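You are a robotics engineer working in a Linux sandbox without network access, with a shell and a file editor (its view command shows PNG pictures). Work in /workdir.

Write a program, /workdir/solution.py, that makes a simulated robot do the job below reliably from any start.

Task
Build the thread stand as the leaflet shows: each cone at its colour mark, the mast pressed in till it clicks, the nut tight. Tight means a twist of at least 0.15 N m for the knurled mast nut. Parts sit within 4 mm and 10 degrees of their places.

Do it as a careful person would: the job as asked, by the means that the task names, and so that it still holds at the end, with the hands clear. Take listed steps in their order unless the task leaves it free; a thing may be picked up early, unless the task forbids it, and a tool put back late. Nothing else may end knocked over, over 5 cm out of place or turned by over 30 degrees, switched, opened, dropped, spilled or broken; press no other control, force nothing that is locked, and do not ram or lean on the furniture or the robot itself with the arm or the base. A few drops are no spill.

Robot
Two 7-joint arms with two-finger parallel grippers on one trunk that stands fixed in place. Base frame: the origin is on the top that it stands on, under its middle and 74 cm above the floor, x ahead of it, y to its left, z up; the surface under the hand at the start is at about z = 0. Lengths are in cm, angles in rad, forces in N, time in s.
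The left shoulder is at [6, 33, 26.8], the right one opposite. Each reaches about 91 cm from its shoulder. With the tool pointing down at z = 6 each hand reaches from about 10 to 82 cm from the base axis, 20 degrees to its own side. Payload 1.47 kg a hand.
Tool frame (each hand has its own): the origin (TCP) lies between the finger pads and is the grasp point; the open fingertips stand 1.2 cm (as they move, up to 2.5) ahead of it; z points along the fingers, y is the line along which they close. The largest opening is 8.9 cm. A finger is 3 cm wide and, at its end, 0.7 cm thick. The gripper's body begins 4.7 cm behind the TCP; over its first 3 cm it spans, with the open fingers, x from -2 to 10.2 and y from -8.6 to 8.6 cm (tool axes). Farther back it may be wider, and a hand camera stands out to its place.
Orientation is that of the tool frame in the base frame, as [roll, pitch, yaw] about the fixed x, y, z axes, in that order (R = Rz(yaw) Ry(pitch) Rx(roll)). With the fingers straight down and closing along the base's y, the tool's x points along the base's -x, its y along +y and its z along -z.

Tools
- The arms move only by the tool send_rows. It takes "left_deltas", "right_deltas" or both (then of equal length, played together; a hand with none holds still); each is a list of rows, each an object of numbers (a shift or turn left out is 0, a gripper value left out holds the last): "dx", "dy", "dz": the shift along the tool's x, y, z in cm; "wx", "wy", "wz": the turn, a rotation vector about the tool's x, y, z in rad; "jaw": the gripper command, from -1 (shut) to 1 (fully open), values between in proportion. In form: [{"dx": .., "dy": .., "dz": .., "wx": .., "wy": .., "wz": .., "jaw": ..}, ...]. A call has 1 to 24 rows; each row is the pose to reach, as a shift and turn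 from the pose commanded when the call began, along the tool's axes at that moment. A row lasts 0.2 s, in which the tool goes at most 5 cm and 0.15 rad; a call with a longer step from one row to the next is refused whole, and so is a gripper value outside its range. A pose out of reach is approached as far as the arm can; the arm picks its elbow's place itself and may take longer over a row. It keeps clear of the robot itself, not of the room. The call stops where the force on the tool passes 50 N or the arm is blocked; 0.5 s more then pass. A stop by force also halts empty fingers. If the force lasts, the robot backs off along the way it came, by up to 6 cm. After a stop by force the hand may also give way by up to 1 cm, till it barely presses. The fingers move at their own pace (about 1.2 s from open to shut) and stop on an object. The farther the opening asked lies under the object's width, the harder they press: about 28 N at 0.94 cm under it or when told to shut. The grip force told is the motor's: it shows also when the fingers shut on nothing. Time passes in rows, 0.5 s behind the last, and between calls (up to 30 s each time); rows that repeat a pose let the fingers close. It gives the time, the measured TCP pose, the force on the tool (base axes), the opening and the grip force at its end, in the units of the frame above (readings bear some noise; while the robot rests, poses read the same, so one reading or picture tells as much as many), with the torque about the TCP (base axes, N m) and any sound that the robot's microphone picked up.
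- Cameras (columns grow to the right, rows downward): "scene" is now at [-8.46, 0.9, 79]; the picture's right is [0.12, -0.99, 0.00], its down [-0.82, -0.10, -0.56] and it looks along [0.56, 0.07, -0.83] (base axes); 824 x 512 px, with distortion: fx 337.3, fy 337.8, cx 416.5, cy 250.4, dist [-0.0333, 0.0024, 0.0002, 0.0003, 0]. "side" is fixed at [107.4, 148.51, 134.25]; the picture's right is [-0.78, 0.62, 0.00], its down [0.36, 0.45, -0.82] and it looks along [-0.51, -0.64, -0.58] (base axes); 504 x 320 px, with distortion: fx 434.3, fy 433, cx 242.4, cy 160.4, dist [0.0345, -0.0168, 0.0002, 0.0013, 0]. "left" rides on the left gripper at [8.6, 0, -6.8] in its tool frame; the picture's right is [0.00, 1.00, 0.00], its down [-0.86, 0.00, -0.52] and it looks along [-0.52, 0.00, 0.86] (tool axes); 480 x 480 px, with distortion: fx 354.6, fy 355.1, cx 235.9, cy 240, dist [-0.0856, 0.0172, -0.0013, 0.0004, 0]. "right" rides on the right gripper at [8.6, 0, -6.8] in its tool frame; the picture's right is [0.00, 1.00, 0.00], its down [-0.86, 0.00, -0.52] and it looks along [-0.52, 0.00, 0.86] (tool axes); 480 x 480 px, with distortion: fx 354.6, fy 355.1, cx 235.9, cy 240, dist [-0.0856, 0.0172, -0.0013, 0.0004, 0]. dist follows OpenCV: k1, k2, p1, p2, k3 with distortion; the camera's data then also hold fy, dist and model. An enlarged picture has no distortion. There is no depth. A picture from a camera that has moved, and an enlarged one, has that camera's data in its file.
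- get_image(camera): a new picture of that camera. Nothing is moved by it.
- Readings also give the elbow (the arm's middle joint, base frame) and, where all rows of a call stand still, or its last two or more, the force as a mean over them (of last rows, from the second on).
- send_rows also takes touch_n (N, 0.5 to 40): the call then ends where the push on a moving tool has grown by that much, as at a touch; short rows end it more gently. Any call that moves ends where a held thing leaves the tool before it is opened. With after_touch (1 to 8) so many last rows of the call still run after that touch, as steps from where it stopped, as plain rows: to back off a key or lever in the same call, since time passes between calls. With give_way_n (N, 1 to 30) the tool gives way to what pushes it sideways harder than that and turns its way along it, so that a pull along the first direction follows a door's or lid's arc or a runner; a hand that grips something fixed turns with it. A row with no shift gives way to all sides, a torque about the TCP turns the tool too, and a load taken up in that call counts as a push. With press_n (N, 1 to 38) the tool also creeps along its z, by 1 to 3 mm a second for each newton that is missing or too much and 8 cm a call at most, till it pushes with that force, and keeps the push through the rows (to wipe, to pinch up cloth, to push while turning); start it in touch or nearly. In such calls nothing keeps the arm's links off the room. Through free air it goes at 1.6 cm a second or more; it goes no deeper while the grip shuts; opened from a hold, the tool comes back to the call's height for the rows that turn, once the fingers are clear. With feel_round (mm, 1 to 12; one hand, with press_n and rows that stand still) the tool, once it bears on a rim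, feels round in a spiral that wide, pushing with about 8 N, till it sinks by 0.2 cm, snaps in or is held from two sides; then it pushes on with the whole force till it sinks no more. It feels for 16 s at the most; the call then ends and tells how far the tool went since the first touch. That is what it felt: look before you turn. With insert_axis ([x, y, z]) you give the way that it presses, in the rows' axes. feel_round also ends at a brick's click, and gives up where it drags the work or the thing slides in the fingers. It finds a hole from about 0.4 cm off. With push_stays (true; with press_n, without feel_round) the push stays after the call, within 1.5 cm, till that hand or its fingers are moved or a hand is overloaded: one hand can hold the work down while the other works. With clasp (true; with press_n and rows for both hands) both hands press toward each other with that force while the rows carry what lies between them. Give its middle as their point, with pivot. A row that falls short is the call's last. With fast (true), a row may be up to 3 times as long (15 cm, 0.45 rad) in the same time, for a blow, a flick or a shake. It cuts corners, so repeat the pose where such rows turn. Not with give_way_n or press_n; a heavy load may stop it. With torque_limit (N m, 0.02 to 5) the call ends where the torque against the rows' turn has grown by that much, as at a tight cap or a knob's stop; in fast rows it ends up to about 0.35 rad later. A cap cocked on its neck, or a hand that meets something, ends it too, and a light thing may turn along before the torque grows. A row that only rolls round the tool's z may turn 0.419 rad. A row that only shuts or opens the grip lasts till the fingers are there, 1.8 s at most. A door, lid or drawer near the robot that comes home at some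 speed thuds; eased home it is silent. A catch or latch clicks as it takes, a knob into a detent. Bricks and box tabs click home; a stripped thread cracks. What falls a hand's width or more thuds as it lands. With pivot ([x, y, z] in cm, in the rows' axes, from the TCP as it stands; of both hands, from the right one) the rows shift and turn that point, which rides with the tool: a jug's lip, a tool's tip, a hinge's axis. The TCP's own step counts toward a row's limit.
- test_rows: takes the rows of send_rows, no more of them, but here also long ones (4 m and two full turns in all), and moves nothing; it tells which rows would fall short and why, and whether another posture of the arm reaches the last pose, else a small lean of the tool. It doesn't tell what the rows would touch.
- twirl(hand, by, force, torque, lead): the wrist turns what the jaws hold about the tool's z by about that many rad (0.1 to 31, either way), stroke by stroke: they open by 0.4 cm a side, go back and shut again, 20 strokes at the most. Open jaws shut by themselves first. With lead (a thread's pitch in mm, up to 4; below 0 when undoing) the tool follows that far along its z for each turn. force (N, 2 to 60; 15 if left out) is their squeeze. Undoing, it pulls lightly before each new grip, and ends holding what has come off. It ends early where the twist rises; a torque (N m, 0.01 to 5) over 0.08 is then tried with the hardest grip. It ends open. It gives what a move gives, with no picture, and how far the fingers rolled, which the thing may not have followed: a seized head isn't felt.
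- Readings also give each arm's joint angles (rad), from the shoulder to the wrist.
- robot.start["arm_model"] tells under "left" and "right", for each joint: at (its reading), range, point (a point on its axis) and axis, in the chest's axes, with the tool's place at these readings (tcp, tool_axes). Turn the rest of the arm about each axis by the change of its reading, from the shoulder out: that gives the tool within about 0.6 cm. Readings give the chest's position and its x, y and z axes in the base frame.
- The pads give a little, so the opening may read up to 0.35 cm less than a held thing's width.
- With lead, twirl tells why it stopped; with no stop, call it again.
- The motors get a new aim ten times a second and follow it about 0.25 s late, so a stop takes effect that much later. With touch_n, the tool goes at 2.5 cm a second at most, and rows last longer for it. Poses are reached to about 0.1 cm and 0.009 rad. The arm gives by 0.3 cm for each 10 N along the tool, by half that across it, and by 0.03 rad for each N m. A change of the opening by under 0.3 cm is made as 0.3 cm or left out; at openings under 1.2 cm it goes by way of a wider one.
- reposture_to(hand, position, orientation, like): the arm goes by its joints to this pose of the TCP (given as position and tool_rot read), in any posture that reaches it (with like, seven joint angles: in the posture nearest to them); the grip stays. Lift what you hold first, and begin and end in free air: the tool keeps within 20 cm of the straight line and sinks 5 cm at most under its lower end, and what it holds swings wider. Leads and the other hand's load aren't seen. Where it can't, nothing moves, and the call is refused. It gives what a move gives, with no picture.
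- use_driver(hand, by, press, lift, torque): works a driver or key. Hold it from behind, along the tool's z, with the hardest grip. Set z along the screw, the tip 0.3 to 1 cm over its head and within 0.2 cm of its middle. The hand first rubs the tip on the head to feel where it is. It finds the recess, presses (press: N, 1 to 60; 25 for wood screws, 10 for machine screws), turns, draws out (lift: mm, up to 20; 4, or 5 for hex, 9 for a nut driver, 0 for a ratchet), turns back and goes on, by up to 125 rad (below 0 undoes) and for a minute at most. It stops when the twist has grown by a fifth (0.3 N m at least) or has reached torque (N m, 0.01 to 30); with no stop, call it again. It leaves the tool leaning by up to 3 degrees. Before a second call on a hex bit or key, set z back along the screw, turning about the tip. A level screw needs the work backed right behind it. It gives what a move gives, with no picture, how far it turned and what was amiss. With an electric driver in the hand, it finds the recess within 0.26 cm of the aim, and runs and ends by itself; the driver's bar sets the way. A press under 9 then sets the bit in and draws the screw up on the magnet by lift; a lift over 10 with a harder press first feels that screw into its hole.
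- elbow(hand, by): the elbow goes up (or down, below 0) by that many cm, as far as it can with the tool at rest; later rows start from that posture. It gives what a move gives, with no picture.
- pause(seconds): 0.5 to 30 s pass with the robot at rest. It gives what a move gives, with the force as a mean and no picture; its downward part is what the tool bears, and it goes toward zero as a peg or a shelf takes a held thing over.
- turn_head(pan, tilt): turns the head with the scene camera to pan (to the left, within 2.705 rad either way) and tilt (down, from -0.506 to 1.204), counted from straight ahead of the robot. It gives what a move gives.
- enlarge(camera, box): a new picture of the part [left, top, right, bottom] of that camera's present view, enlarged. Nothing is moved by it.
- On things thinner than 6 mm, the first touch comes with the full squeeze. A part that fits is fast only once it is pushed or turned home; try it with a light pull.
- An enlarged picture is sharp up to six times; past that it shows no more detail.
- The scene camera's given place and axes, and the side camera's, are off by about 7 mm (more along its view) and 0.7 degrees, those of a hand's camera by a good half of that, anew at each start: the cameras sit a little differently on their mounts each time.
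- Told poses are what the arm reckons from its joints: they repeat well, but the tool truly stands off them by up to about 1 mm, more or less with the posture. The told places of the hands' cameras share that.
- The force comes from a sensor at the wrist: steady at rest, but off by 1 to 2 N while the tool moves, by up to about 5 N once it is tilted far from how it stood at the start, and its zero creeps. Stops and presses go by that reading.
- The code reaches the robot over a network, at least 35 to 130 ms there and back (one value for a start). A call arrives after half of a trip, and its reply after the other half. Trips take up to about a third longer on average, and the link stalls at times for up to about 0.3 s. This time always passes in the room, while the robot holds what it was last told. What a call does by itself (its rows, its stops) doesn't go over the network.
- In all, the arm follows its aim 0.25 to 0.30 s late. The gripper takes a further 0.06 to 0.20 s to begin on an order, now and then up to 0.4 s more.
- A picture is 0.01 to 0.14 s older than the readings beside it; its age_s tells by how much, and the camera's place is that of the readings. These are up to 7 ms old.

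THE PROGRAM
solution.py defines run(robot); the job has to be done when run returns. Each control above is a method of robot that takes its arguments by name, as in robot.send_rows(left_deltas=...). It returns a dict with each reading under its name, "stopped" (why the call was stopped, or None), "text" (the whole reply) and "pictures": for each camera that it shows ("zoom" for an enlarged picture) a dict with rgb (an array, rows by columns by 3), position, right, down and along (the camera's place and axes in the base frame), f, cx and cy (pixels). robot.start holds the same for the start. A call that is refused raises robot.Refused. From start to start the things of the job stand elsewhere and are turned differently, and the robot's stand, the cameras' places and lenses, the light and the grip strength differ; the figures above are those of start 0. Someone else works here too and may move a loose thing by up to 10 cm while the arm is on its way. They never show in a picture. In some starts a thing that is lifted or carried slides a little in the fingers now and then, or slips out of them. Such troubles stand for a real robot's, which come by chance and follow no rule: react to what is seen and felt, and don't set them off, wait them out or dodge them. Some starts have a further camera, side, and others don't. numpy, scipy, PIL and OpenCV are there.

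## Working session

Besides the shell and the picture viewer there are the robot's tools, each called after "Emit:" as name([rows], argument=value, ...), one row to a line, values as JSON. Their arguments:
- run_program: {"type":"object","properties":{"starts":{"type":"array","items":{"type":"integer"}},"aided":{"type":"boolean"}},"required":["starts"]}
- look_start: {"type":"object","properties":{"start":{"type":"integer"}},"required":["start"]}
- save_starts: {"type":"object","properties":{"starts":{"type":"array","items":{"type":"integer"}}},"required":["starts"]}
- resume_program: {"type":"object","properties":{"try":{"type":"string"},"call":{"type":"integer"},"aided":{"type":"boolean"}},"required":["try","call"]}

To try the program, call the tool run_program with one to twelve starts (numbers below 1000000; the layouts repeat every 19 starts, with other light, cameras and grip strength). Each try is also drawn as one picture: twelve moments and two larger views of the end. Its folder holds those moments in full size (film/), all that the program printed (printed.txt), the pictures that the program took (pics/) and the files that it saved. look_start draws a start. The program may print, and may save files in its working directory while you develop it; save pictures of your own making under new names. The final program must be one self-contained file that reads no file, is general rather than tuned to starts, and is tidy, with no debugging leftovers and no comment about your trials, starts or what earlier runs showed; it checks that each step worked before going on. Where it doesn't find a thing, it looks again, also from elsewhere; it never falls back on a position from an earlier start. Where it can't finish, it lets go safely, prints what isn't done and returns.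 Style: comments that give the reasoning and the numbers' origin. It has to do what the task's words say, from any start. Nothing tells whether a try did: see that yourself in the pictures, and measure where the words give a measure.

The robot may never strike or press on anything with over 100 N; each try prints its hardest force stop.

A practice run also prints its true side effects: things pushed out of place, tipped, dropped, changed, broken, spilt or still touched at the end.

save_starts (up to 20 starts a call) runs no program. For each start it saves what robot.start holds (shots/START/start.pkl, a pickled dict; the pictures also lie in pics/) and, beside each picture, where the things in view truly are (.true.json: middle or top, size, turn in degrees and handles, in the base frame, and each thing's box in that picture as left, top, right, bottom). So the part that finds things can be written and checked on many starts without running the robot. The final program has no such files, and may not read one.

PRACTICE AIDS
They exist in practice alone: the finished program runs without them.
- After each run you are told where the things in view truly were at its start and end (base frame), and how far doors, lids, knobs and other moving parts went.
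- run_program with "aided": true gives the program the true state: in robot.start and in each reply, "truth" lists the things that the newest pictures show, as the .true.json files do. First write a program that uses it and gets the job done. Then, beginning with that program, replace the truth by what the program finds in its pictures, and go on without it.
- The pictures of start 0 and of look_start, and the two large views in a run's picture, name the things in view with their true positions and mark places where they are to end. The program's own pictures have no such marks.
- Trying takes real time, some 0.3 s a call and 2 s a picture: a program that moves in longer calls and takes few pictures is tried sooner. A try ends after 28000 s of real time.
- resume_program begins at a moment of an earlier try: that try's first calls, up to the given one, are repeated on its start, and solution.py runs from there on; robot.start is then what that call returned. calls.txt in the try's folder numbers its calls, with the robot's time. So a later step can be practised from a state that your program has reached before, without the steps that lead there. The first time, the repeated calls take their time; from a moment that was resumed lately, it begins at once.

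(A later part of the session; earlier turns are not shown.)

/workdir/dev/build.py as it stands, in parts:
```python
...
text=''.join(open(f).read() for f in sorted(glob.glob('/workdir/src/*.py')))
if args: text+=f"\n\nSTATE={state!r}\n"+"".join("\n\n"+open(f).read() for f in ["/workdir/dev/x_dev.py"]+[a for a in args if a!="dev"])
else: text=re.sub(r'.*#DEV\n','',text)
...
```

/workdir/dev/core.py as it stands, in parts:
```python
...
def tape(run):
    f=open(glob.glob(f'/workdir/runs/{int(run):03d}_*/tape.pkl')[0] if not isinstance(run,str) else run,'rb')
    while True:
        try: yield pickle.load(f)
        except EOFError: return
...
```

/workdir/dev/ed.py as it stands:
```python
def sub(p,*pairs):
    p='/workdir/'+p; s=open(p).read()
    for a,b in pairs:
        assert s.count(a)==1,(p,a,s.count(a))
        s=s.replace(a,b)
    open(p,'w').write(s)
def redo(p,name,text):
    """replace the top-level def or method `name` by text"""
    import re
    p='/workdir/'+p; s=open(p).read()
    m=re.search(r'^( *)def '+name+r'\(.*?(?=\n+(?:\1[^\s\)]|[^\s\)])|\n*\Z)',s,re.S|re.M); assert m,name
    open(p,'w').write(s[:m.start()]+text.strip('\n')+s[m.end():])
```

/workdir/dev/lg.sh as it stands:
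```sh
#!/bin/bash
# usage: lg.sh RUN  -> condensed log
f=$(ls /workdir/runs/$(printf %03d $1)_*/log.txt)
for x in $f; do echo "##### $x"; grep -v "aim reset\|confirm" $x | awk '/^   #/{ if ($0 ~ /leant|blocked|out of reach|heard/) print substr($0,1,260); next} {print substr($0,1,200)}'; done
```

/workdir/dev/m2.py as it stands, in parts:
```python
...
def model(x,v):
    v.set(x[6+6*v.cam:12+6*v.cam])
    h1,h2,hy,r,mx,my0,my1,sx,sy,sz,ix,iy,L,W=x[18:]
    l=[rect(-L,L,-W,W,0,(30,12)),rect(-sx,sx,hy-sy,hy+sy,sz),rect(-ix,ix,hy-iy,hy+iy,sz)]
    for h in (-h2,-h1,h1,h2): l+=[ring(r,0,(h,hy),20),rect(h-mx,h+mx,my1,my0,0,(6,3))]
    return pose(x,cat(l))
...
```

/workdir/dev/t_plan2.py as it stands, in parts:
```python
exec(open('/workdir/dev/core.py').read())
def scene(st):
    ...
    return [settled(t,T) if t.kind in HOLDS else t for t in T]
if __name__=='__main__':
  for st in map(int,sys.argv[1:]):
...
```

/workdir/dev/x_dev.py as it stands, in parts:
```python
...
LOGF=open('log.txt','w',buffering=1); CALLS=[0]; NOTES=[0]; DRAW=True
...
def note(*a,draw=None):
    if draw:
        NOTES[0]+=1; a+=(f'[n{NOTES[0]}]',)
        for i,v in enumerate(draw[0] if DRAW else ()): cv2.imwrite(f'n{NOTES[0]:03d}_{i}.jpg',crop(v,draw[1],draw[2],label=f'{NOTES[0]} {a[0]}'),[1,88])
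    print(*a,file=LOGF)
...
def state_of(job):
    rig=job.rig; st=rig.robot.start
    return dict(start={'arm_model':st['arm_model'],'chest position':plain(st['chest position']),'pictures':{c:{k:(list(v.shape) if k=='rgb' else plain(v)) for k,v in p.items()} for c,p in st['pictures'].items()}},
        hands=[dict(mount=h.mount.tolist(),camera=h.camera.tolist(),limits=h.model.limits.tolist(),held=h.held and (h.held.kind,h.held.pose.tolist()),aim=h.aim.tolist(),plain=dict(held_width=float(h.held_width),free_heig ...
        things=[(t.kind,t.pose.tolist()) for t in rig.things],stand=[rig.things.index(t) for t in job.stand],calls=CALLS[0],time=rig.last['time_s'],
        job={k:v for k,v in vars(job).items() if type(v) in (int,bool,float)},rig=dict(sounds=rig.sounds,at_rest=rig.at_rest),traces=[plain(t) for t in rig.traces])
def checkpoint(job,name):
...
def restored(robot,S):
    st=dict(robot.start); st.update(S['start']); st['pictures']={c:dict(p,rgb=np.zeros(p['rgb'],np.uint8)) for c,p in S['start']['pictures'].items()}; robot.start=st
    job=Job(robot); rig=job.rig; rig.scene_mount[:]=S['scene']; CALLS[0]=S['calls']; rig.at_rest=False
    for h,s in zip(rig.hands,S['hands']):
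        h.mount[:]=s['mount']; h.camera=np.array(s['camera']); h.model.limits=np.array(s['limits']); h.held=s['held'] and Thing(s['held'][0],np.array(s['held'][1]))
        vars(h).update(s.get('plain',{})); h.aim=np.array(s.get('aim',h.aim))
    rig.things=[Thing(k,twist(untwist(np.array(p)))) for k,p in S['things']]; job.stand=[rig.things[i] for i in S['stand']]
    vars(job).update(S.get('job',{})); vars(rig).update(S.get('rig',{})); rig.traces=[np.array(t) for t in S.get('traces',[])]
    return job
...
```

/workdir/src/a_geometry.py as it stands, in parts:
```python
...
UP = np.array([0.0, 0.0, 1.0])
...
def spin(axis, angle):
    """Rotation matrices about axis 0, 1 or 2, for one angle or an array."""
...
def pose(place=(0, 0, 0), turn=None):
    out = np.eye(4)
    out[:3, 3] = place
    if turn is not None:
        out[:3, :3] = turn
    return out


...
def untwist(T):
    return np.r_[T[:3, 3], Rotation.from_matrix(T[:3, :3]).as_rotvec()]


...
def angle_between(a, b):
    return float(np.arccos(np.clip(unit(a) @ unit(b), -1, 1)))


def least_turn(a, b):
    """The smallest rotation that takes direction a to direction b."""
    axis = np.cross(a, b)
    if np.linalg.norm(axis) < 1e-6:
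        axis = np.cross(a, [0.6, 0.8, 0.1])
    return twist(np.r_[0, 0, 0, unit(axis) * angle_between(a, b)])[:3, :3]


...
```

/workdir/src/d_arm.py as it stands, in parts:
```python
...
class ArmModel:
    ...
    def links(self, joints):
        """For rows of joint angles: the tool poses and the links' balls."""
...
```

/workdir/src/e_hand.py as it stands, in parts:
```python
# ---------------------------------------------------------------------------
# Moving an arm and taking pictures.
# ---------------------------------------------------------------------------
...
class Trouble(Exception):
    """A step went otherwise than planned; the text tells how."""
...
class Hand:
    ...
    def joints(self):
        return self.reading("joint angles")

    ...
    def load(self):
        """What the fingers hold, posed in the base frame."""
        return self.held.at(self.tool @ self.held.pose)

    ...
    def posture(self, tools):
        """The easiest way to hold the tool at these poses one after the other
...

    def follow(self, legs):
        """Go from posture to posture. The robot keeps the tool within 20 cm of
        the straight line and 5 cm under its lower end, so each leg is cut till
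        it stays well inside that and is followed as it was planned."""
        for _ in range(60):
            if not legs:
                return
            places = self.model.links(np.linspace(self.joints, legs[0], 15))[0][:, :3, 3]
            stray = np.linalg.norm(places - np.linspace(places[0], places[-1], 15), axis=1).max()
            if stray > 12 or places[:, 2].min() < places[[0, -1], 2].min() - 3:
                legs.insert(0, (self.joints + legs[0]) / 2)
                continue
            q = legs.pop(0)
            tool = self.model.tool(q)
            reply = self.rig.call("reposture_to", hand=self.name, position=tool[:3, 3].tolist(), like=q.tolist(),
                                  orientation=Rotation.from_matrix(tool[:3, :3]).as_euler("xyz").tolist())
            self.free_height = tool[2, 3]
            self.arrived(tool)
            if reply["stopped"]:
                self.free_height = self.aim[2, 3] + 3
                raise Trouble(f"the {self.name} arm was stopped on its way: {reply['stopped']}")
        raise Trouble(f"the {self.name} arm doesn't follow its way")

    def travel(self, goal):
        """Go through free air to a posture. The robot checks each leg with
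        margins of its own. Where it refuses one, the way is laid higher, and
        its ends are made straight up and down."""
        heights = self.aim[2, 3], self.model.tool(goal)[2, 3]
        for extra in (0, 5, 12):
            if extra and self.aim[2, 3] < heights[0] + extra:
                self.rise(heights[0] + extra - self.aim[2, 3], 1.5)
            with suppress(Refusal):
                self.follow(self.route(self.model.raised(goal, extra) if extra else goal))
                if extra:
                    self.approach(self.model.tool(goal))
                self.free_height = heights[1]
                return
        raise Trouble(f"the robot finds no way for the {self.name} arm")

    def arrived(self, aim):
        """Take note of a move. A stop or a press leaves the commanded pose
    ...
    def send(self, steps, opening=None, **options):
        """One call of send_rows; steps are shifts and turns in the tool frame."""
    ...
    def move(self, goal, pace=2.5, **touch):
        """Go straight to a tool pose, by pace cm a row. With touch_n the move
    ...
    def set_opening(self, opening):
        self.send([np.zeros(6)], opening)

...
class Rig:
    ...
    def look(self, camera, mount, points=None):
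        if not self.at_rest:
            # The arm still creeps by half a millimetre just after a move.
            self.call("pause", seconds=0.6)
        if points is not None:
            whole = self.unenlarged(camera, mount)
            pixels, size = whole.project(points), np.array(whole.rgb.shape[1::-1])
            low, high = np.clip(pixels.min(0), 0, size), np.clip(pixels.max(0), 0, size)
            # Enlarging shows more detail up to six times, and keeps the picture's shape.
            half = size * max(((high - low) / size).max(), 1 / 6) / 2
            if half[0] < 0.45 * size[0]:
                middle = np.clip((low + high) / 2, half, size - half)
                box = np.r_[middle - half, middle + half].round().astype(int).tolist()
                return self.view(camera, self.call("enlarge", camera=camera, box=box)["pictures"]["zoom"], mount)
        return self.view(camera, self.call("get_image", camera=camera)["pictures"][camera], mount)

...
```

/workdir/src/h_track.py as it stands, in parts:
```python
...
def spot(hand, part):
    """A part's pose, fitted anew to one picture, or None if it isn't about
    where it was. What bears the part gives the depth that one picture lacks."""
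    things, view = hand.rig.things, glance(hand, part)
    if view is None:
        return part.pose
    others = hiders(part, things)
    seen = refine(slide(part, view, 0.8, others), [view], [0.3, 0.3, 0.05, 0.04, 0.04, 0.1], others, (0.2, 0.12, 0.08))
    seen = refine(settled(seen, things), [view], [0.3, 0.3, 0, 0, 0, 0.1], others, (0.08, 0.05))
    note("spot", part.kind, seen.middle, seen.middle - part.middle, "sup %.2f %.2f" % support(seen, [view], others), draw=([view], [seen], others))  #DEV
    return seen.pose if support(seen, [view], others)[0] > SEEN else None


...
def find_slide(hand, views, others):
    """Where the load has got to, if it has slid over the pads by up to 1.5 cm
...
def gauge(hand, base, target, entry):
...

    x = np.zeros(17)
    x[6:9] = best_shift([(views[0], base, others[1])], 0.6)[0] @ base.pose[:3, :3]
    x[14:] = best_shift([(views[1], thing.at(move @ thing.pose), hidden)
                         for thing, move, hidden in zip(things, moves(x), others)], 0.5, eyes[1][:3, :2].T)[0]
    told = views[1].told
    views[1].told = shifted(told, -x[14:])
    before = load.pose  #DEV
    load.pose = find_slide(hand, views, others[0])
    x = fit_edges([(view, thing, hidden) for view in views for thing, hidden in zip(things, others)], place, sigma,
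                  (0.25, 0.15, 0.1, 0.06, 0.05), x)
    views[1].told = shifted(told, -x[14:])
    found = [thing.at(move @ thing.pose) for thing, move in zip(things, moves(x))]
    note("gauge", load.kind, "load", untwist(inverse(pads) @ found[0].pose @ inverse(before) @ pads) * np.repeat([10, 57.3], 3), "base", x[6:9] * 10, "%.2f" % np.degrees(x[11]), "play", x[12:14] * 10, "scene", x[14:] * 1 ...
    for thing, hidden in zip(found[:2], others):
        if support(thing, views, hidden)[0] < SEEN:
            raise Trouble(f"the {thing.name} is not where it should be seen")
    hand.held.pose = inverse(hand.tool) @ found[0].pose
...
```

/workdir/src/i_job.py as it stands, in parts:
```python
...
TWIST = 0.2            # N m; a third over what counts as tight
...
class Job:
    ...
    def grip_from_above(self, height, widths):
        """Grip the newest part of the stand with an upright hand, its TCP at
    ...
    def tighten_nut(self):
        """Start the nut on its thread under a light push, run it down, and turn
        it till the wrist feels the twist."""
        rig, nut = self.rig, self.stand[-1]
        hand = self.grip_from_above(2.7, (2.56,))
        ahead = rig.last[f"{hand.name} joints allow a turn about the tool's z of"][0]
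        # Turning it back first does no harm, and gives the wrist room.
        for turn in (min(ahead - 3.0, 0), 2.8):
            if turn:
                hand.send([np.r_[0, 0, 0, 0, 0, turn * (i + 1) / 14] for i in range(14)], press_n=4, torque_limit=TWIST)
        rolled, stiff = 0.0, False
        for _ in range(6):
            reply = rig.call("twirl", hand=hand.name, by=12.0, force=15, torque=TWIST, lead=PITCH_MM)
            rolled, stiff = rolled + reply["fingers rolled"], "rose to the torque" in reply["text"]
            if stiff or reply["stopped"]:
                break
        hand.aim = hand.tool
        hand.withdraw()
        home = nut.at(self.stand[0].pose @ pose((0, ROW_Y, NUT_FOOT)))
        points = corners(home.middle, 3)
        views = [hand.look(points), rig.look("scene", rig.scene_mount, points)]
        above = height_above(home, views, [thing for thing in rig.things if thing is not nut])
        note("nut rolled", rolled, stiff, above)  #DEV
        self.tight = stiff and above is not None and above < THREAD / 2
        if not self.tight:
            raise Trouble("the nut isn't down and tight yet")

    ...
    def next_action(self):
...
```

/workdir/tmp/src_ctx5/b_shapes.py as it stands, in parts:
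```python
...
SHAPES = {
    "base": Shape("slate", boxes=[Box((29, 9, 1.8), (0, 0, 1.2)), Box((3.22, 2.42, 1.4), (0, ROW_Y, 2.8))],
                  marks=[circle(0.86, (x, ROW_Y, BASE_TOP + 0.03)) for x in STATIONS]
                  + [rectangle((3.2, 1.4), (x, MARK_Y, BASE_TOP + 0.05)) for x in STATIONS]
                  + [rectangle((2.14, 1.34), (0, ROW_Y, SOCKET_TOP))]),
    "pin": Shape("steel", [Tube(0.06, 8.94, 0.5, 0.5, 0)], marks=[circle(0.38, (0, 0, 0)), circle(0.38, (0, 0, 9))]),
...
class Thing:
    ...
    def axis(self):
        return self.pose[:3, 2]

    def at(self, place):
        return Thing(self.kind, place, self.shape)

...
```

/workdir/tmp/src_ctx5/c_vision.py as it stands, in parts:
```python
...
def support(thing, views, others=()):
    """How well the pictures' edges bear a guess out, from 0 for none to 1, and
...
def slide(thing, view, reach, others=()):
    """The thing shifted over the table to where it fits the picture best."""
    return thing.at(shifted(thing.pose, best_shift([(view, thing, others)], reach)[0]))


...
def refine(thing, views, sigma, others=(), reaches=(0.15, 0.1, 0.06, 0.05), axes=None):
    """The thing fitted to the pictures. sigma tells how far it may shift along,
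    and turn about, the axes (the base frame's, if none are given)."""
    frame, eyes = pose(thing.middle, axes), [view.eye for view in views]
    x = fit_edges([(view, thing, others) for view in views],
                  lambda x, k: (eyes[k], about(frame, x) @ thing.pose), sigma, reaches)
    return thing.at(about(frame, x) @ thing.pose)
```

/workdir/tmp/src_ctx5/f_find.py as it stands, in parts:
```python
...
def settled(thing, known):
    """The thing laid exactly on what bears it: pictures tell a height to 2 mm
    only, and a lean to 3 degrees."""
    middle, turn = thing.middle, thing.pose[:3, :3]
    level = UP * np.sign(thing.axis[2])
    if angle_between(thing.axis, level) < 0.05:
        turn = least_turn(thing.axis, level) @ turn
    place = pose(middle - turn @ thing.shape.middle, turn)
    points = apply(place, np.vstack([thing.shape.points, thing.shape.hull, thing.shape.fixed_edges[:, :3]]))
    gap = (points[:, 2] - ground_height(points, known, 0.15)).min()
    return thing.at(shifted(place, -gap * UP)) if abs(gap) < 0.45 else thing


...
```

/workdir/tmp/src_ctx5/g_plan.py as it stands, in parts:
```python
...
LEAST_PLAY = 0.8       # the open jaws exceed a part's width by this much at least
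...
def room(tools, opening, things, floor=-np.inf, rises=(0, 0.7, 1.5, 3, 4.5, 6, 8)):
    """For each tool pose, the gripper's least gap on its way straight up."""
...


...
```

```bash
cd /workdir; dev/lg.sh 20 | grep -v REFUSED | cut -c1-190; cat runs/020_*/printed.txt
```

```text
##### /workdir/runs/020_start31/log.txt
calibrated left 5 [-2.32 -4.27  1.1  -2.55 -0.31  0.68] [44.93 -2.35  1.9 ] (0.9852951909047827, 0.75) [0.95, 0.96, 0.92, 0.91, 0.92] [n1]
calibrated right 5 [ 3.46  3.24  9.81  3.63  1.64 -4.13] [44.9  -2.35  1.9 ] (0.85205383382344, 0.8076923076923077) [0.93, 0.93, 0.96, 0.93, 0.91] [n2]
survey scene [-1.64 -0.86 -6.03  6.6   0.48 -6.51] missing Counter() [n3]
plan mast [55.93 32.73  3.  ] left cost 2.2 direct [ 0.    1.43 13.32  1.58 -1.58  0.91]
spot mast [56.   32.89  3.  ] [ 0.07  0.16 -0.  ] sup 0.90 0.75 [n4]
grip 1.8 for 1.8 off [0.33 0.47 0.32]
== checkpoint held call 80 t 155.2 cpu 52 real 172
NO whole [-0.25  0.08 -0.07  1.61 -0.65  0.31  0.79] -> [-0.23  0.24  0.21  1.78 -1.31 -0.31  0.9 ] [73.28 21.17 41.39]
NO whole [-0.25  0.08 -0.07  1.61 -0.65  0.31  0.79] -> [-0.23  0.24  0.21  1.78 -1.31 -0.31  0.9 ] [73.28 21.17 41.39]
NO whole [-0.25  0.08 -0.07  1.61 -0.65  0.31  0.79] -> [-0.23  0.24  0.21  1.78 -1.31 -0.31  0.9 ] [73.28 21.17 41.39]
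ok 0.2 [-0.25  0.08 -0.07  1.61 -0.65  0.31  0.79] -> [-0.29  0.11  0.03  1.64 -0.79  0.19  0.82] [-0.21  0.11 -0.06  1.64 -0.78  0.18  0.81] [73.3  49.13 54.04] 159.1
ok 0.4 [-0.21  0.11 -0.06  1.64 -0.78  0.18  0.81] -> [-0.28  0.14  0.08  1.68 -0.92  0.07  0.84] [-0.29  0.14  0.09  1.67 -0.91  0.07  0.83] [75.21 42.63 51.51] 160.9
ok 0.6 [-0.29  0.14  0.09  1.67 -0.91  0.07  0.83] -> [-0.26  0.18  0.12  1.71 -1.05 -0.06  0.86] [-0.23  0.18  0.09  1.72 -1.02 -0.06  0.83] [75.96 35.59 48.48] 161.8
ok 0.8 [-0.23  0.18  0.09  1.72 -1.02 -0.06  0.83] -> [-0.25  0.21  0.17  1.75 -1.18 -0.18  0.88] [-0.27  0.21  0.19  1.76 -1.13 -0.18  0.83] [75.36 28.32 45.06] 162.9
ok 1 [-0.27  0.21  0.19  1.76 -1.13 -0.18  0.83] -> [-0.23  0.24  0.21  1.78 -1.31 -0.31  0.9 ] [-0.27  0.24  0.25  1.78 -1.31 -0.3   0.89] [73.28 21.17 41.39] 163.9
NO back [-0.27  0.24  0.25  1.78 -1.31 -0.3   0.89] -> [-0.31  0.08 -0.01  1.61 -0.67  0.32  0.8 ] [70.5  54.84 56.04]
ok 0.8 [-0.27  0.24  0.25  1.78 -1.31 -0.3   0.89] -> [-0.25  0.21  0.17  1.75 -1.18 -0.18  0.88] [-0.26  0.21  0.17  1.73 -1.25 -0.18  0.95] [75.36 28.32 45.06] 165.1
ok 0.6 [-0.26  0.21  0.17  1.73 -1.25 -0.18  0.95] -> [-0.26  0.18  0.12  1.71 -1.05 -0.06  0.86] [-0.34  0.18  0.21  1.7  -1.1  -0.05  0.89] [75.96 35.59 48.48] 166.1
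ok 0.4 [-0.34  0.18  0.21  1.7  -1.1  -0.05  0.89] -> [-0.28  0.14  0.08  1.68 -0.92  0.07  0.84] [-0.4   0.14  0.2   1.67 -0.94  0.08  0.84] [75.21 42.63 51.51] 167.1
ok 0.2 [-0.4   0.14  0.2   1.67 -0.94  0.08  0.84] -> [-0.29  0.11  0.03  1.64 -0.79  0.19  0.82] [-0.43  0.12  0.17  1.64 -0.84  0.2   0.85] [73.3  49.13 54.04] 168.8
ok 0 [-0.43  0.12  0.17  1.64 -0.84  0.2   0.85] -> [-0.31  0.08 -0.01  1.61 -0.67  0.32  0.8 ] [-0.46  0.08  0.15  1.6  -0.71  0.32  0.83] [70.5  54.84 56.04] 169.9
--- random
== checkpoint end call 91 t 169.9 cpu 55 real 191
```

```bash
cd /workdir
python3 - <<'E'
exec(open('/workdir/dev/ed.py').read())
redo('src/e_hand.py','follow','''
    def follow(self, legs):
        """Go from posture to posture. The robot keeps the tool within 20 cm of
        the straight line and 5 cm under its lower end, so each leg is cut till
        it stays well inside that and is followed as it was planned. A leg that
        the robot refuses is cut too, since it is stricter with a load."""
        for _ in range(100):
            if not legs:
                return
            start, q = self.joints, legs[0]
            tools = self.model.links(np.linspace(start, q, 15))[0]
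            places, tool = tools[:, :3, 3], tools[-1]
            stray = np.linalg.norm(places - np.linspace(places[0], places[-1], 15), axis=1).max()
            legs.insert(0, (start + q) / 2)
            if stray > 12 or places[:, 2].min() < places[[0, -1], 2].min() - 3:
                continue
            try:
                reply = self.rig.call("reposture_to", hand=self.name, position=places[-1].tolist(), like=q.tolist(),
                                      orientation=Rotation.from_matrix(tool[:3, :3]).as_euler("xyz").tolist())
            except Refusal:
                if abs(q - start).max() < 0.2:
                    raise
                continue
            legs, self.free_height = legs[2:], tool[2, 3]
            self.arrived(tool)
            if reply["stopped"]:
                self.free_height = self.aim[2, 3] + 3
                raise Trouble(f"the {self.name} arm was stopped on its way: {reply['stopped']}")
        raise Trouble(f"the {self.name} arm doesn't follow its way")
''')
sub('src/e_hand.py',('''        """Go through free air to a posture. The robot checks each leg with
        margins of its own. Where it refuses one, the way is laid higher, and
        its ends are made straight up and down."""''','''        """Go through free air to a posture. Where the robot refuses even a
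        short leg, the way is laid higher, with its ends straight up and down."""'''))
sub('src/i_job.py',('''        ahead = rig.last[f"{hand.name} joints allow a turn about the tool's z of"][0]
        # Turning it back first does no harm, and gives the wrist room.
        for turn in (min(ahead - 3.0, 0), 2.8):
            if turn:
                hand.send([np.r_[0, 0, 0, 0, 0, turn * (i + 1) / 14] for i in range(14)], press_n=4, torque_limit=TWIST)
''','''        # A quarter turn starts it; a wrist that lacks the room goes back first.
        lack = 1.8 - (hand.model.limits[6, 1] - hand.joints[6] * hand.model.signs[6])
        if lack > 0:
            hand.set_opening(width + LEAST_PLAY)
            hand.move(hand.aim @ pose(turn=spin(2, -lack)))
            hand.set_opening(width - 1.0)
        hand.send([np.r_[0, 0, 0, 0, 0, 0.2 * (i + 1)] for i in range(8)], press_n=4, torque_limit=TWIST)
'''),('''        rig, nut = self.rig, self.stand[-1]
        hand = self.grip_from_above(2.7, (2.56,))''','''        rig, nut, width = self.rig, self.stand[-1], 2 * SHAPES["nut"].tubes[0].r0
        hand = self.grip_from_above(2.7, (width,))'''))
sub('src/h_track.py',('''    seen = refine(slide(part, view, 0.8, others), [view], [0.3, 0.3, 0.05, 0.04, 0.04, 0.1], others, (0.2, 0.12, 0.08))
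''','''    lean = min(0.04, 0.07 / part.shape.radius)       # a long part's is known best, and would upset its ends most
    seen = refine(slide(part, view, 0.8, others), [view], [0.3, 0.3, 0.05, lean, lean, 0.1], others, (0.2, 0.12, 0.08))
'''))
E
cat > dev/replay.py <<'E'
# usage: replay.py RUN CKPT.. : runs the action after each checkpoint on the taped replies, with the current src
import sys
exec(open('/workdir/dev/core.py').read())
_crop=crop
os.makedirs('/workdir/runs/999_replay',exist_ok=True); os.chdir('/workdir/runs/999_replay')
STATE=None; exec(open('/workdir/dev/x_dev.py').read())
class End(BaseException): pass
def unpacked(r):
    r=dict(r); r['pictures']={c:dict(p,rgb=cv2.imdecode(np.frombuffer(p['rgb'],np.uint8),1)) for c,p in r['pictures'].items()}; return r
class Replay:
    class Refused(Exception): pass
    def __init__(s,T,i):
        s.T,s.i=T,i+1; s.start=dict(next(e[2] for e in T[i::-1] if e[0]!='state' and not isinstance(e[2],str) and 'time_s' in e[2]),pictures={})
        if i<=1: s.start=unpacked(T[0][2])
    def put(s,*a): pass
    def __getattr__(s,name):
        def call(**k):
            j=s.i; pic=name in('enlarge','get_image')
            while j<len(s.T) and s.T[j][0]!='state':
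                e=s.T[j]; ispic=e[0] in('enlarge','get_image')
                if not isinstance(e[2],str) and (e[0]==name or pic and ispic) and (not pic or e[1]['camera']==k['camera']):
                    # skip moves that the tape has beyond this one, up to the picture
                    s.i=j+1; r=unpacked(e[2])
                    if pic: p=list(r['pictures'].values())[0]; r['pictures']={'zoom':p,k['camera']:p}
                    return r
                if ispic and not pic: return dict(unpacked(next(e[2] for e in s.T[s.i-1::-1] if e[0]!='state' and not isinstance(e[2],str) and 'time_s' in e[2])),stopped=None)
                j+=1
            raise End
        return call
def job_at(T,name):
    i=[n for n,e in enumerate(T) if e[:2]==('state',name)][-1]; robot=Replay(T,i)
    job=Job(robot) if i<=1 else restored(robot,T[i][2]); return job
if __name__=='__main__':
    T=list(tape(sys.argv[1])); LOGF=sys.stdout
    for name in sys.argv[2:]:
        job=job_at(T,name); print('==',name)
        try: job.next_action()()
        except End: print('(end of tape)')
        except Trouble as t: print('TROUBLE',t)
E
sed -i 's/    job=Job(robot); rig=job.rig; rig.scene_mount\[:\]/    job=Job(robot); rig=job.rig; job.steps=[Step(*s) for s in S.get("steps",job.steps)]; rig.scene_mount[:]/; s/        job={k:v for k,v in vars(job)/        steps=[tuple(s) for s in job.steps],job={k:v for k,v in vars(job)/' dev/x_dev.py
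OMP_NUM_THREADS=1 python3 dev/replay.py 19 1f1 3f1 17f1 | cut -c1-200; python3 - <<'E'
exec(open('/workdir/dev/core.py').read())
for run in (17,19):
  on=0
  for e in tape(run):
    if e[0]=='state': on=e[1]=='20t1'
    elif on and e[0]=='send_rows' and 'press_n' in e[1]: print([ (k,v) for k,v in e[2].items() if 'joint' in k], list(e[1].values())[0][-1])
E
```

```text
[('left_joint angles', [0.358, 0.454, 0.417, 1.511, -0.192, 1.222, -1.944]), ('right_joint angles', [0.26, -0.784, -0.752, 2.075, -0.506, 1.679, -0.387]), ("left joints allow a turn about the tool's z of", [1.222, -5.236])] {'dx': 0.0, 'dy': 0.0, 'dz': 0.0, 'wx': 0.0, 'wy': 0.0, 'wz': 2.8}
[('left_joint angles', [-0.86, -0.475, -0.054, 2.114, -0.021, 1.503, 1.447]), ('right_joint angles', [0.675, 0.103, 0.0, 1.955, -0.002, 1.079, 0.49]), ("right joints allow a turn about the tool's z of", [2.443, -3.491])] {'dx': 0.0, 'dy': 0.0, 'dz': 0.0, 'wx': 0.0, 'wy': 0.0, 'wz': -0.5569999999999999}
[('left_joint angles', [-0.86, -0.475, -0.054, 2.114, -0.021, 1.503, 1.447]), ('right_joint angles', [0.759, 0.103, -0.086, 1.957, 0.005, 1.082, 3.075]), ("right joints allow a turn about the tool's z of", [0.0, -6.109])] {'dx': 0.0, 'dy': 0.0, 'dz': 0.0, 'wx': 0.0, 'wy': 0.0, 'wz': 2.8}Traceback (most recent call last):
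  File "/workdir/dev/replay.py", line 34, in <module>
    T=list(tape(sys.argv[1])); LOGF=sys.stdout
  File "<string>", line 61, in tape
FileNotFoundError: [Errno 2] No such file or directory: '19'
```

```bash
cd /workdir; sed -i 's/T=list(tape(sys.argv\[1\]))/T=list(tape(int(sys.argv[1])))/' dev/replay.py; OMP_NUM_THREADS=1 python3 dev/replay.py 19 1f1 3f1 17f1 | cut -c1-200
```

```text
== 1f1
plan pin [ 39.11 -38.     5.7 ] right cost 0.5 direct [0.   0.   8.39 0.   3.14 0.  ]
spot pin [ 39.11 -38.01   5.7 ] [ 0.   -0.01  0.  ] sup 0.66 0.84 [n1]
grip 1.0 for 1.0 off [-0.42  0.22 -0.26]
gauge pin load [-0.48  0.04  0.09  0.15 -0.41  0.  ] base [ 0.24 -0.25  0.02] -0.02 play [0. 0.] scene [ 0.06  0.38 -0.46] sup [0.68 0.62 0.92 0.22 0.56 0.57 0.97 0.46] [n2]
gauge pin load [ 0.99 -0.05 -0.81 -0.45 -0.34 -0.  ] base [-0.26  0.31 -0.06] 0.01 play [0. 0.] scene [ 0.69  0.04 -1.13] sup [0.73 0.63 0.93 0.19 0.35 0.54 0.98 0.32] [n3]
   miss mm [0.52 0.97] [-0.48 -0.43]
   lowered to 1.86 for 0.80 [ 0.2 -0.1  0. ]
   lowered to 0.87 for 0.80 [ 0.  -0.9  0.2]
height pin [ 0.01  0.   -0.  ] sup 0.78 0.82 [n4]
== 3f1
plan pin [ 39.   -25.19   5.7 ] right cost 0.5 direct [0.   0.   8.39 0.   3.14 0.  ]
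spot pin [ 39.04 -25.21   5.7 ] [ 0.04 -0.02  0.  ] sup 0.67 0.85 [n5]
grip 1.0 for 1.0 off [-0.14 -0.31 -0.06]
gauge pin load [ 0.03  0.04 -0.26  0.1   0.69 -0.  ] base [ 0.46 -0.13  0.29] -0.00 play [0. 0.] scene [ 0.07  0.16 -0.48] sup [0.71 0.63 0.94 0.47 0.48 0.61 0.97 0.51] [n6]
gauge pin load [ 1.88  0.24 -2.2   0.08 -2.01  0.  ] base [-0.46  0.15  0.04] -0.02 play [0. 0.] scene [ 0.39 -0.    0.07] sup [0.72 0.57 0.91 0.24 0.42 0.59 0.95 0.53] [n7]
   miss mm [0.74 0.14] [-0.66 -0.16]
   lowered to 1.02 for 0.80 [ 0.  -0.4  0.6]
height pin [0.06 0.03 0.02] sup 0.80 0.82 [n8]
== 17f1
plan mast [55.91 32.72  3.02] left cost 2.1 direct [ 0.    1.38 13.88  1.76 -1.76  0.73]
spot mast [56.1  33.38  3.01] [ 0.19  0.67 -0.01] sup 0.88 0.40 [n9]
TROUBLE the fingers have no room round the mast
```

```bash
cd /workdir; python3 - <<'E'
exec(open('/workdir/dev/ed.py').read())
sub('src/f_find.py',('''    level = UP * np.sign(thing.axis[2])
    if angle_between(thing.axis, level) < 0.05:
        turn = least_turn(thing.axis, level) @ turn
''','''    # A round part can stand on its ends; a square one also lie on its sides.
    own = max(turn.T if thing.shape.boxes else turn.T[2:], key=lambda axis: abs(axis[2]))
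    level = least_turn(own, UP * np.copysign(1, own[2])) @ turn
    change = abs((thing.shape.hull - thing.shape.middle) @ (level - turn)[2]).max()
    if abs(own[2]) > np.cos(0.05) or (thing.shape.boxes and change < 0.35):
        turn = level
'''))
sub('src/h_track.py',('''    load.pose = find_slide(hand, views, others[0])
''','''    slid = find_slide(hand, views, others[0])
    note("  slide", "%.2f %.2f" % (support(load, views, others[0])[0], support(load.at(slid), views, others[0])[0]), untwist(inverse(pads) @ slid @ inverse(before) @ pads) * np.repeat([10, 57.3], 3))  #DEV
    load.pose = slid
'''))
E
OMP_NUM_THREADS=1 python3 dev/replay.py 19 17f1 | cut -c1-200 & OMP_NUM_THREADS=1 python3 dev/replay.py 19 1f1 2f1 3f1 4f1 5f1 6f1 7f1 8f1 9f1 10f1 13f1 15f1 16f1 17f4 18f1 | grep "slide\|gauge\|==" | cut -c1-200; OMP_NUM_THREADS=1 python3 dev/replay.py 17 1f1 2f1 3f1 4f1 5f1 9f1 10f1 11f1 12f1 17f5 18f1 19f1| grep "slide\|gauge\|==" | cut -c1-200; wait
```

```text
== 17f1
plan mast [55.91 32.72  3.02] left cost 2.1 direct [ 0.    1.38 13.88  1.76 -1.76  0.73]
spot mast [56.07 33.38  2.9 ] [ 0.16  0.67 -0.12] sup 0.78 0.41 [n1]
(end of tape)
== 1f1
  slide 0.63 0.62 [-0.58  0.1   0.32  0.   -0.    0.  ]
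gauge pin load [-0.48  0.04  0.09  0.15 -0.41  0.  ] base [ 0.24 -0.25  0.02] -0.02 play [0. 0.] scene [ 0.06  0.38 -0.46] sup [0.68 0.62 0.92 0.22 0.56 0.57 0.97 0.46] [n2]
  slide 0.52 0.56 [ 0.9  -0.12 -0.55 -0.35 -0.    0.  ]
gauge pin load [ 0.99 -0.05 -0.81 -0.45 -0.34 -0.  ] base [-0.26  0.31 -0.06] 0.01 play [0. 0.] scene [ 0.69  0.04 -1.13] sup [0.73 0.63 0.93 0.19 0.35 0.54 0.98 0.32] [n3]
== 2f1
  slide 0.68 0.71 [ 0.02 -0.13 -0.18  0.13  0.   -0.  ]
gauge pin load [-0.52 -0.22  0.    0.22 -0.1   0.  ] base [ 0.02 -0.07 -0.16] 0.00 play [0. 0.] scene [0.26 0.15 0.11] sup [0.71 0.65 0.95 0.36 0.67 0.62 0.97 0.58] [n6]
  slide 0.69 0.70 [ 0.8  -0.1  -0.65 -0.   -0.    0.  ]
gauge pin load [ 0.23 -0.05 -0.33 -0.04 -0.05 -0.  ] base [-0.28  0.07 -0.46] 0.04 play [0. 0.] scene [ 0.9   0.14 -0.34] sup [0.77 0.65 0.94 0.29 0.61 0.6  0.95 0.38] [n7]
== 3f1
  slide 0.62 0.63 [ 0.02  0.1  -0.38  0.   -0.    0.  ]
gauge pin load [ 0.03  0.04 -0.26  0.1   0.69 -0.  ] base [ 0.46 -0.13  0.29] -0.00 play [0. 0.] scene [ 0.07  0.16 -0.48] sup [0.71 0.63 0.94 0.47 0.48 0.61 0.97 0.51] [n10]
  slide 0.58 0.59 [ 1.9   0.1  -2.15  0.   -2.29 -0.  ]
gauge pin load [ 1.88  0.24 -2.2   0.08 -2.01  0.  ] base [-0.46  0.15  0.04] -0.02 play [0. 0.] scene [ 0.39 -0.    0.07] sup [0.72 0.57 0.91 0.24 0.42 0.59 0.95 0.53] [n11]
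== 4f1
  slide 0.66 0.67 [ 0.02  0.   -0.08  0.    0.    0.  ]
gauge pin load [-0.18 -0.09 -0.29  0.   -0.15  0.  ] base [0.32 0.13 0.11] 0.03 play [0. 0.] scene [ 0.32 -0.12 -0.3 ] sup [0.72 0.61 0.93 0.3  0.55 0.61 0.98 0.24] [n14]
  slide 0.67 0.67 [ 0.02  0.   -0.18  0.   -0.    0.  ]
gauge pin load [-0.11 -0.01 -0.12  0.02  0.    0.  ] base [ 0.   -0.15  0.24] 0.00 play [0. 0.] scene [ 0.53  0.01 -0.66] sup [0.78 0.64 0.94 0.22 0.49 0.58 0.97 0.4 ] [n15]
== 5f1
  slide 0.71 0.72 [-0.18  0.1  -0.48 -0.   -0.    0.06]
gauge saucer load [ 0.19  0.02 -0.37 -0.01 -0.09  0.06] base [-0.14 -0.18 -0.17] -0.06 play [-0.1   0.21] scene [ 0.34  0.18 -0.22] sup [0.7  0.95 0.93 0.16 0.73 0.7  0.71 0.79 0.97 0.32 0.67 0.7 ] [n
== 6f1
  slide 0.69 0.69 [-0.18  0.1  -0.38  0.    0.   -0.  ]
gauge saucer load [-0.05  0.04 -0.13  0.09  0.16  0.  ] base [ 0.06  0.34 -0.09] 0.04 play [-0.1   0.15] scene [ 0.64 -0.03 -0.58] sup [0.69 0.97 0.94 0.18 0.8  0.71 0.71 0.87 0.96 0.33 0.78 0.82] [n2
== 7f1
  slide 0.71 0.71 [ 0.02  0.   -0.08 -0.    0.    0.  ]
gauge saucer load [ 0.28 -0.07 -0.12  0.05 -0.    0.  ] base [ 0.03 -0.01 -0.05] -0.02 play [0.06 0.01] scene [ 0.56 -0.05 -0.4 ] sup [0.68 0.97 0.91 0.19 0.82 0.68 0.73 0.86 0.96 0.44 0.71 0.82] [n24
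== 8f1
  slide 0.73 0.74 [ 0.02  0.1  -0.38  0.   -0.    0.  ]
gauge saucer load [ 0.04  0.01 -0.28 -0.23  0.04  0.  ] base [-0.02 -0.   -0.07] 0.07 play [ 0.18 -0.24] scene [ 0.94 -0.22 -0.62] sup [0.73 0.95 0.93 0.2  0.79 0.72 0.76 0.85 0.99 0.22 0.59 0.8 ] [n2
== 9f1
  slide 0.53 0.56 [-0.28  0.   -0.28 -0.   -0.    0.  ]
gauge holder load [-0.5  -0.07 -0.06  0.18  0.08 -0.  ] base [-0.2  -0.28 -0.2 ] -0.07 play [-0.1   0.21] scene [ 0.65  0.27 -0.34] sup [0.79 0.81 0.94 0.12 0.68 0.81 0.26 0.63 0.98 0.32 0.51 0.8 ] [n
== 10f1
  slide 0.80 0.81 [ 0.49 -0.   -0.28  0.    0.    0.  ]
gauge holder load [ 0.16 -0.09  0.2   0.27  0.   -0.03] base [0.38 0.09 0.01] -0.01 play [-0.13  0.15] scene [ 0.19  0.15 -0.18] sup [0.77 0.8  0.9  0.19 0.74 0.82 0.85 0.88 0.95 0.42 0.64 0.82] [n33]
== 13f1
  slide 0.68 0.72 [-0.45 -0.   -0.28 -0.   -0.   -0.  ]
gauge red load [-0.54  0.04 -0.03  0.15  0.38 -0.  ] base [ 0.3  -0.02 -0.66] 0.04 play [-0.06  0.22] scene [-0.13  0.28  0.11] sup [0.82 0.96 0.94 0.12 0.54 0.19 0.58 0.7  0.97 0.27 0.66 0.22] [n36]
== 15f1
  slide 0.81 0.81 [ 0.02  0.   -0.08 -0.   -0.    0.  ]
gauge teal load [-0.34 -0.01  0.41  0.01  0.16  0.  ] base [-0.09  0.21  0.01] 0.02 play [ 0.08 -0.06] scene [ 0.19  0.11 -0.11] sup [0.82 0.92 0.92 0.13 0.61 0.2  0.79 0.84 0.97 0.28 0.56 0.43] [n39]
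== 16f1
  slide 0.80 0.80 [-0.38 -0.1   0.22  0.    0.   -0.  ]
gauge pink load [-0.1  -0.14  0.29 -0.22  0.22  0.  ] base [ 0.01 -0.01  0.21] -0.02 play [ 0.04 -0.15] scene [ 0.86  0.12 -0.8 ] sup [0.82 0.96 0.96 0.14 0.66 0.2  0.8  0.89 0.99 0.16 0.63 0.53] [n42
== 17f4
  slide 0.67 0.68 [-0.28  0.    0.62  0.   -0.   -0.  ]
gauge mast load [-0.04  0.07  1.06  0.65  0.59 -0.16] base [ 0.23 -0.65 -0.8 ] 0.01 play [0. 0.] scene [-0.04  0.67  0.7 ] sup [0.81 0.85 0.85 0.16 0.76 0.88 0.95 0.3 ] [n44]
  slide 0.79 0.79 [-0.62 -0.    0.47  0.02 -0.    0.06]
gauge mast load [-0.04 -0.08 -0.09  0.18 -0.14  0.03] base [-0.05  0.65 -0.08] -0.04 play [0. 0.] scene [ 0.16  0.13 -0.17] sup [0.84 0.85 0.93 0.19 0.74 0.79 0.95 0.29] [n45]
== 18f1
  slide 0.82 0.84 [ 0.02 -0.1   0.52 -0.    0.   -0.  ]
gauge guide load [-0.16 -0.03  0.35  0.05 -0.06  0.16] base [-0.4  -0.23  0.23] -0.03 play [-0.06 -0.07] scene [ 0.32  0.4  -0.32] sup [0.79 0.54 0.94 0.07 0.72 0.68 0.88 0.55 0.91 0.16 0.69 0.8 ] [n4
== 1f1
  slide 0.73 0.73 [ 0.04  0.1   0.02  0.    0.   -0.  ]
gauge pin load [-0.11 -0.04  0.05  0.03 -0.49  0.  ] base [ 0.74 -0.21 -0.07] 0.10 play [0. 0.] scene [-0.32 -0.25 -0.04] sup [0.82 0.64 0.96 0.19 0.66 0.63 0.96 0.85] [n2]
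  slide 0.63 0.65 [ 0.08 -0.08 -0.35 -0.   -0.    0.  ]
gauge pin load [-0.1  -0.04 -0.18 -0.06  0.06 -0.  ] base [-0.2   0.25 -0.05] -0.00 play [0. 0.] scene [-0.27 -0.3   0.27] sup [0.78 0.64 0.96 0.17 0.5  0.62 0.94 0.67] [n3]
== 2f1
  slide 0.75 0.75 [ 0.24  0.06 -0.18  0.   -0.    0.  ]
gauge pin load [ 0.2  -0.07 -0.19  0.01 -0.38 -0.  ] base [ 0.28 -0.48  0.06] 0.01 play [0. 0.] scene [-0.6  -0.1  -0.29] sup [0.83 0.63 0.95 0.45 0.63 0.6  0.96 0.85] [n6]
  slide 0.63 0.63 [ 0.08 -0.08 -0.52  0.   -0.   -0.  ]
gauge pin load [-0.14 -0.09 -0.14  0.04  0.15 -0.  ] base [-0.37  0.28 -0.04] 0.01 play [0. 0.] scene [-0.24 -0.12  0.01] sup [0.77 0.6  0.95 0.33 0.47 0.6  0.94 0.8 ] [n7]
== 3f1
  slide 0.62 0.68 [ 0.25 -0.09 -0.78  0.    0.11  0.  ]
gauge pin load [ 0.28 -0.2  -0.89 -0.09 -0.34  0.  ] base [ 0.28 -0.43 -0.08] 0.02 play [0. 0.] scene [ 0.34  0.09 -1.08] sup [0.76 0.58 0.95 0.69 0.6  0.61 0.97 0.63] [n10]
  slide 0.64 0.66 [ 0.3   0.   -0.75 -0.   -0.    0.  ]
gauge pin load [ 0.05  0.01 -0.22  0.03  0.08 -0.  ] base [-0.1   0.18 -0.09] -0.01 play [0. 0.] scene [-0.1  -0.07 -0.38] sup [0.77 0.63 0.95 0.38 0.55 0.6  0.95 0.67] [n11]
== 4f1
  slide 0.63 0.65 [ 0.3  -0.11 -0.35 -0.    0.   -0.  ]
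gauge pin load [ 0.07 -0.2  -0.16 -0.02 -0.44 -0.  ] base [-0.09 -0.42 -0.33] 0.04 play [0. 0.] scene [ 0.15  0.26 -0.74] sup [0.75 0.63 0.93 0.68 0.56 0.63 0.96 0.32] [n14]
  slide 0.69 0.71 [-0.16 -0.19 -0.68 -0.   -0.    0.  ]
gauge pin load [ 0.12 -0.19 -0.39  0.08  0.11  0.  ] base [0.3  0.01 0.12] -0.01 play [0. 0.] scene [ 0.36  0.27 -1.41] sup [0.77 0.59 0.95 0.47 0.59 0.64 0.94 0.59] [n15]
== 5f1
  slide 0.72 0.74 [-0.18 -0.02 -0.28  0.   -0.    0.  ]
gauge saucer load [-0.06 -0.14 -0.16 -0.15 -0.1  -0.  ] base [-0.16  0.33 -0.26] -0.05 play [0.15 0.13] scene [-0.24  0.07 -0.12] sup [0.75 0.95 0.96 0.1  0.8  0.72 0.73 0.84 0.94 0.75 0.76 0.82] [n18
== 9f1
  slide 0.88 0.88 [ 0.21  0.1   0.12 -0.   -0.   -0.  ]
gauge holder load [-0.04 -0.02 -0.   -0.05 -0.12  0.01] base [ 0.3   0.69 -0.18] -0.07 play [0.2  0.06] scene [-0.07 -0.22  0.08] sup [0.85 0.76 0.96 0.06 0.68 0.81 0.91 0.8  0.92 0.58 0.64 0.81] [n21
== 10f1
== 11f1
  slide 0.78 0.80 [ 0.03  0.09 -0.54  0.   -0.   -0.  ]
gauge holder load [ 0.05  0.42 -0.38  0.75  0.39  0.79] base [ 0.96 -0.12 -0.36] -0.08 play [ 0.16 -0.02] scene [-0.1   0.15 -0.12] sup [0.9  0.79 0.97 0.03 0.61 0.64 0.73 0.67 0.   0.   0.   0.  ] [n
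== 12f1
  slide 0.87 0.86 [-0.11  0.08 -0.13  0.05  0.   -0.03]
gauge holder load [ 0.48  0.1  -0.71  0.3   0.49  0.2 ] base [ 0.25 -1.41 -0.74] 0.10 play [0.25 0.24] scene [ 0.13  0.57 -0.21] sup [0.87 0.81 0.99 0.   0.67 0.67 0.88 0.76 0.95 0.28 0.63 0.81] [n27]
== 17f5
  slide 0.70 0.71 [0.62 0.   0.92 0.   0.   0.  ]
gauge mast load [ 0.67 -0.01  1.02  0.02 -0.09  0.27] base [ 0.36 -0.29 -0.55] 0.09 play [0. 0.] scene [ 0.34 -0.08 -0.26] sup [0.63 0.74 0.88 0.49 0.81 0.59 0.87 0.36] [n30]
  slide 0.67 0.69 [-0.13 -0.03 -0.48  0.    0.06  0.  ]
gauge mast load [ 0.18 -0.05 -0.68 -0.01 -0.36  0.12] base [-0.05 -0.15 -0.08] 0.01 play [0. 0.] scene [ 0.66  0.06 -1.06] sup [0.66 0.75 0.95 0.38 0.74 0.57 0.87 0.29] [n31]
== 18f1
  slide 0.80 0.80 [-0.06 -0.33  0.12  0.    0.   -0.  ]
gauge guide load [-0.01 -0.26  0.17 -0.22 -0.04 -0.07] base [-1.2   0.97 -0.31] -0.19 play [0.04 0.07] scene [1.11 0.13 0.36] sup [0.78 0.57 0.92 0.09 0.55 0.69 0.82 0.64 0.85 0.25 0.64 0.87] [n34]
== 19f1
```

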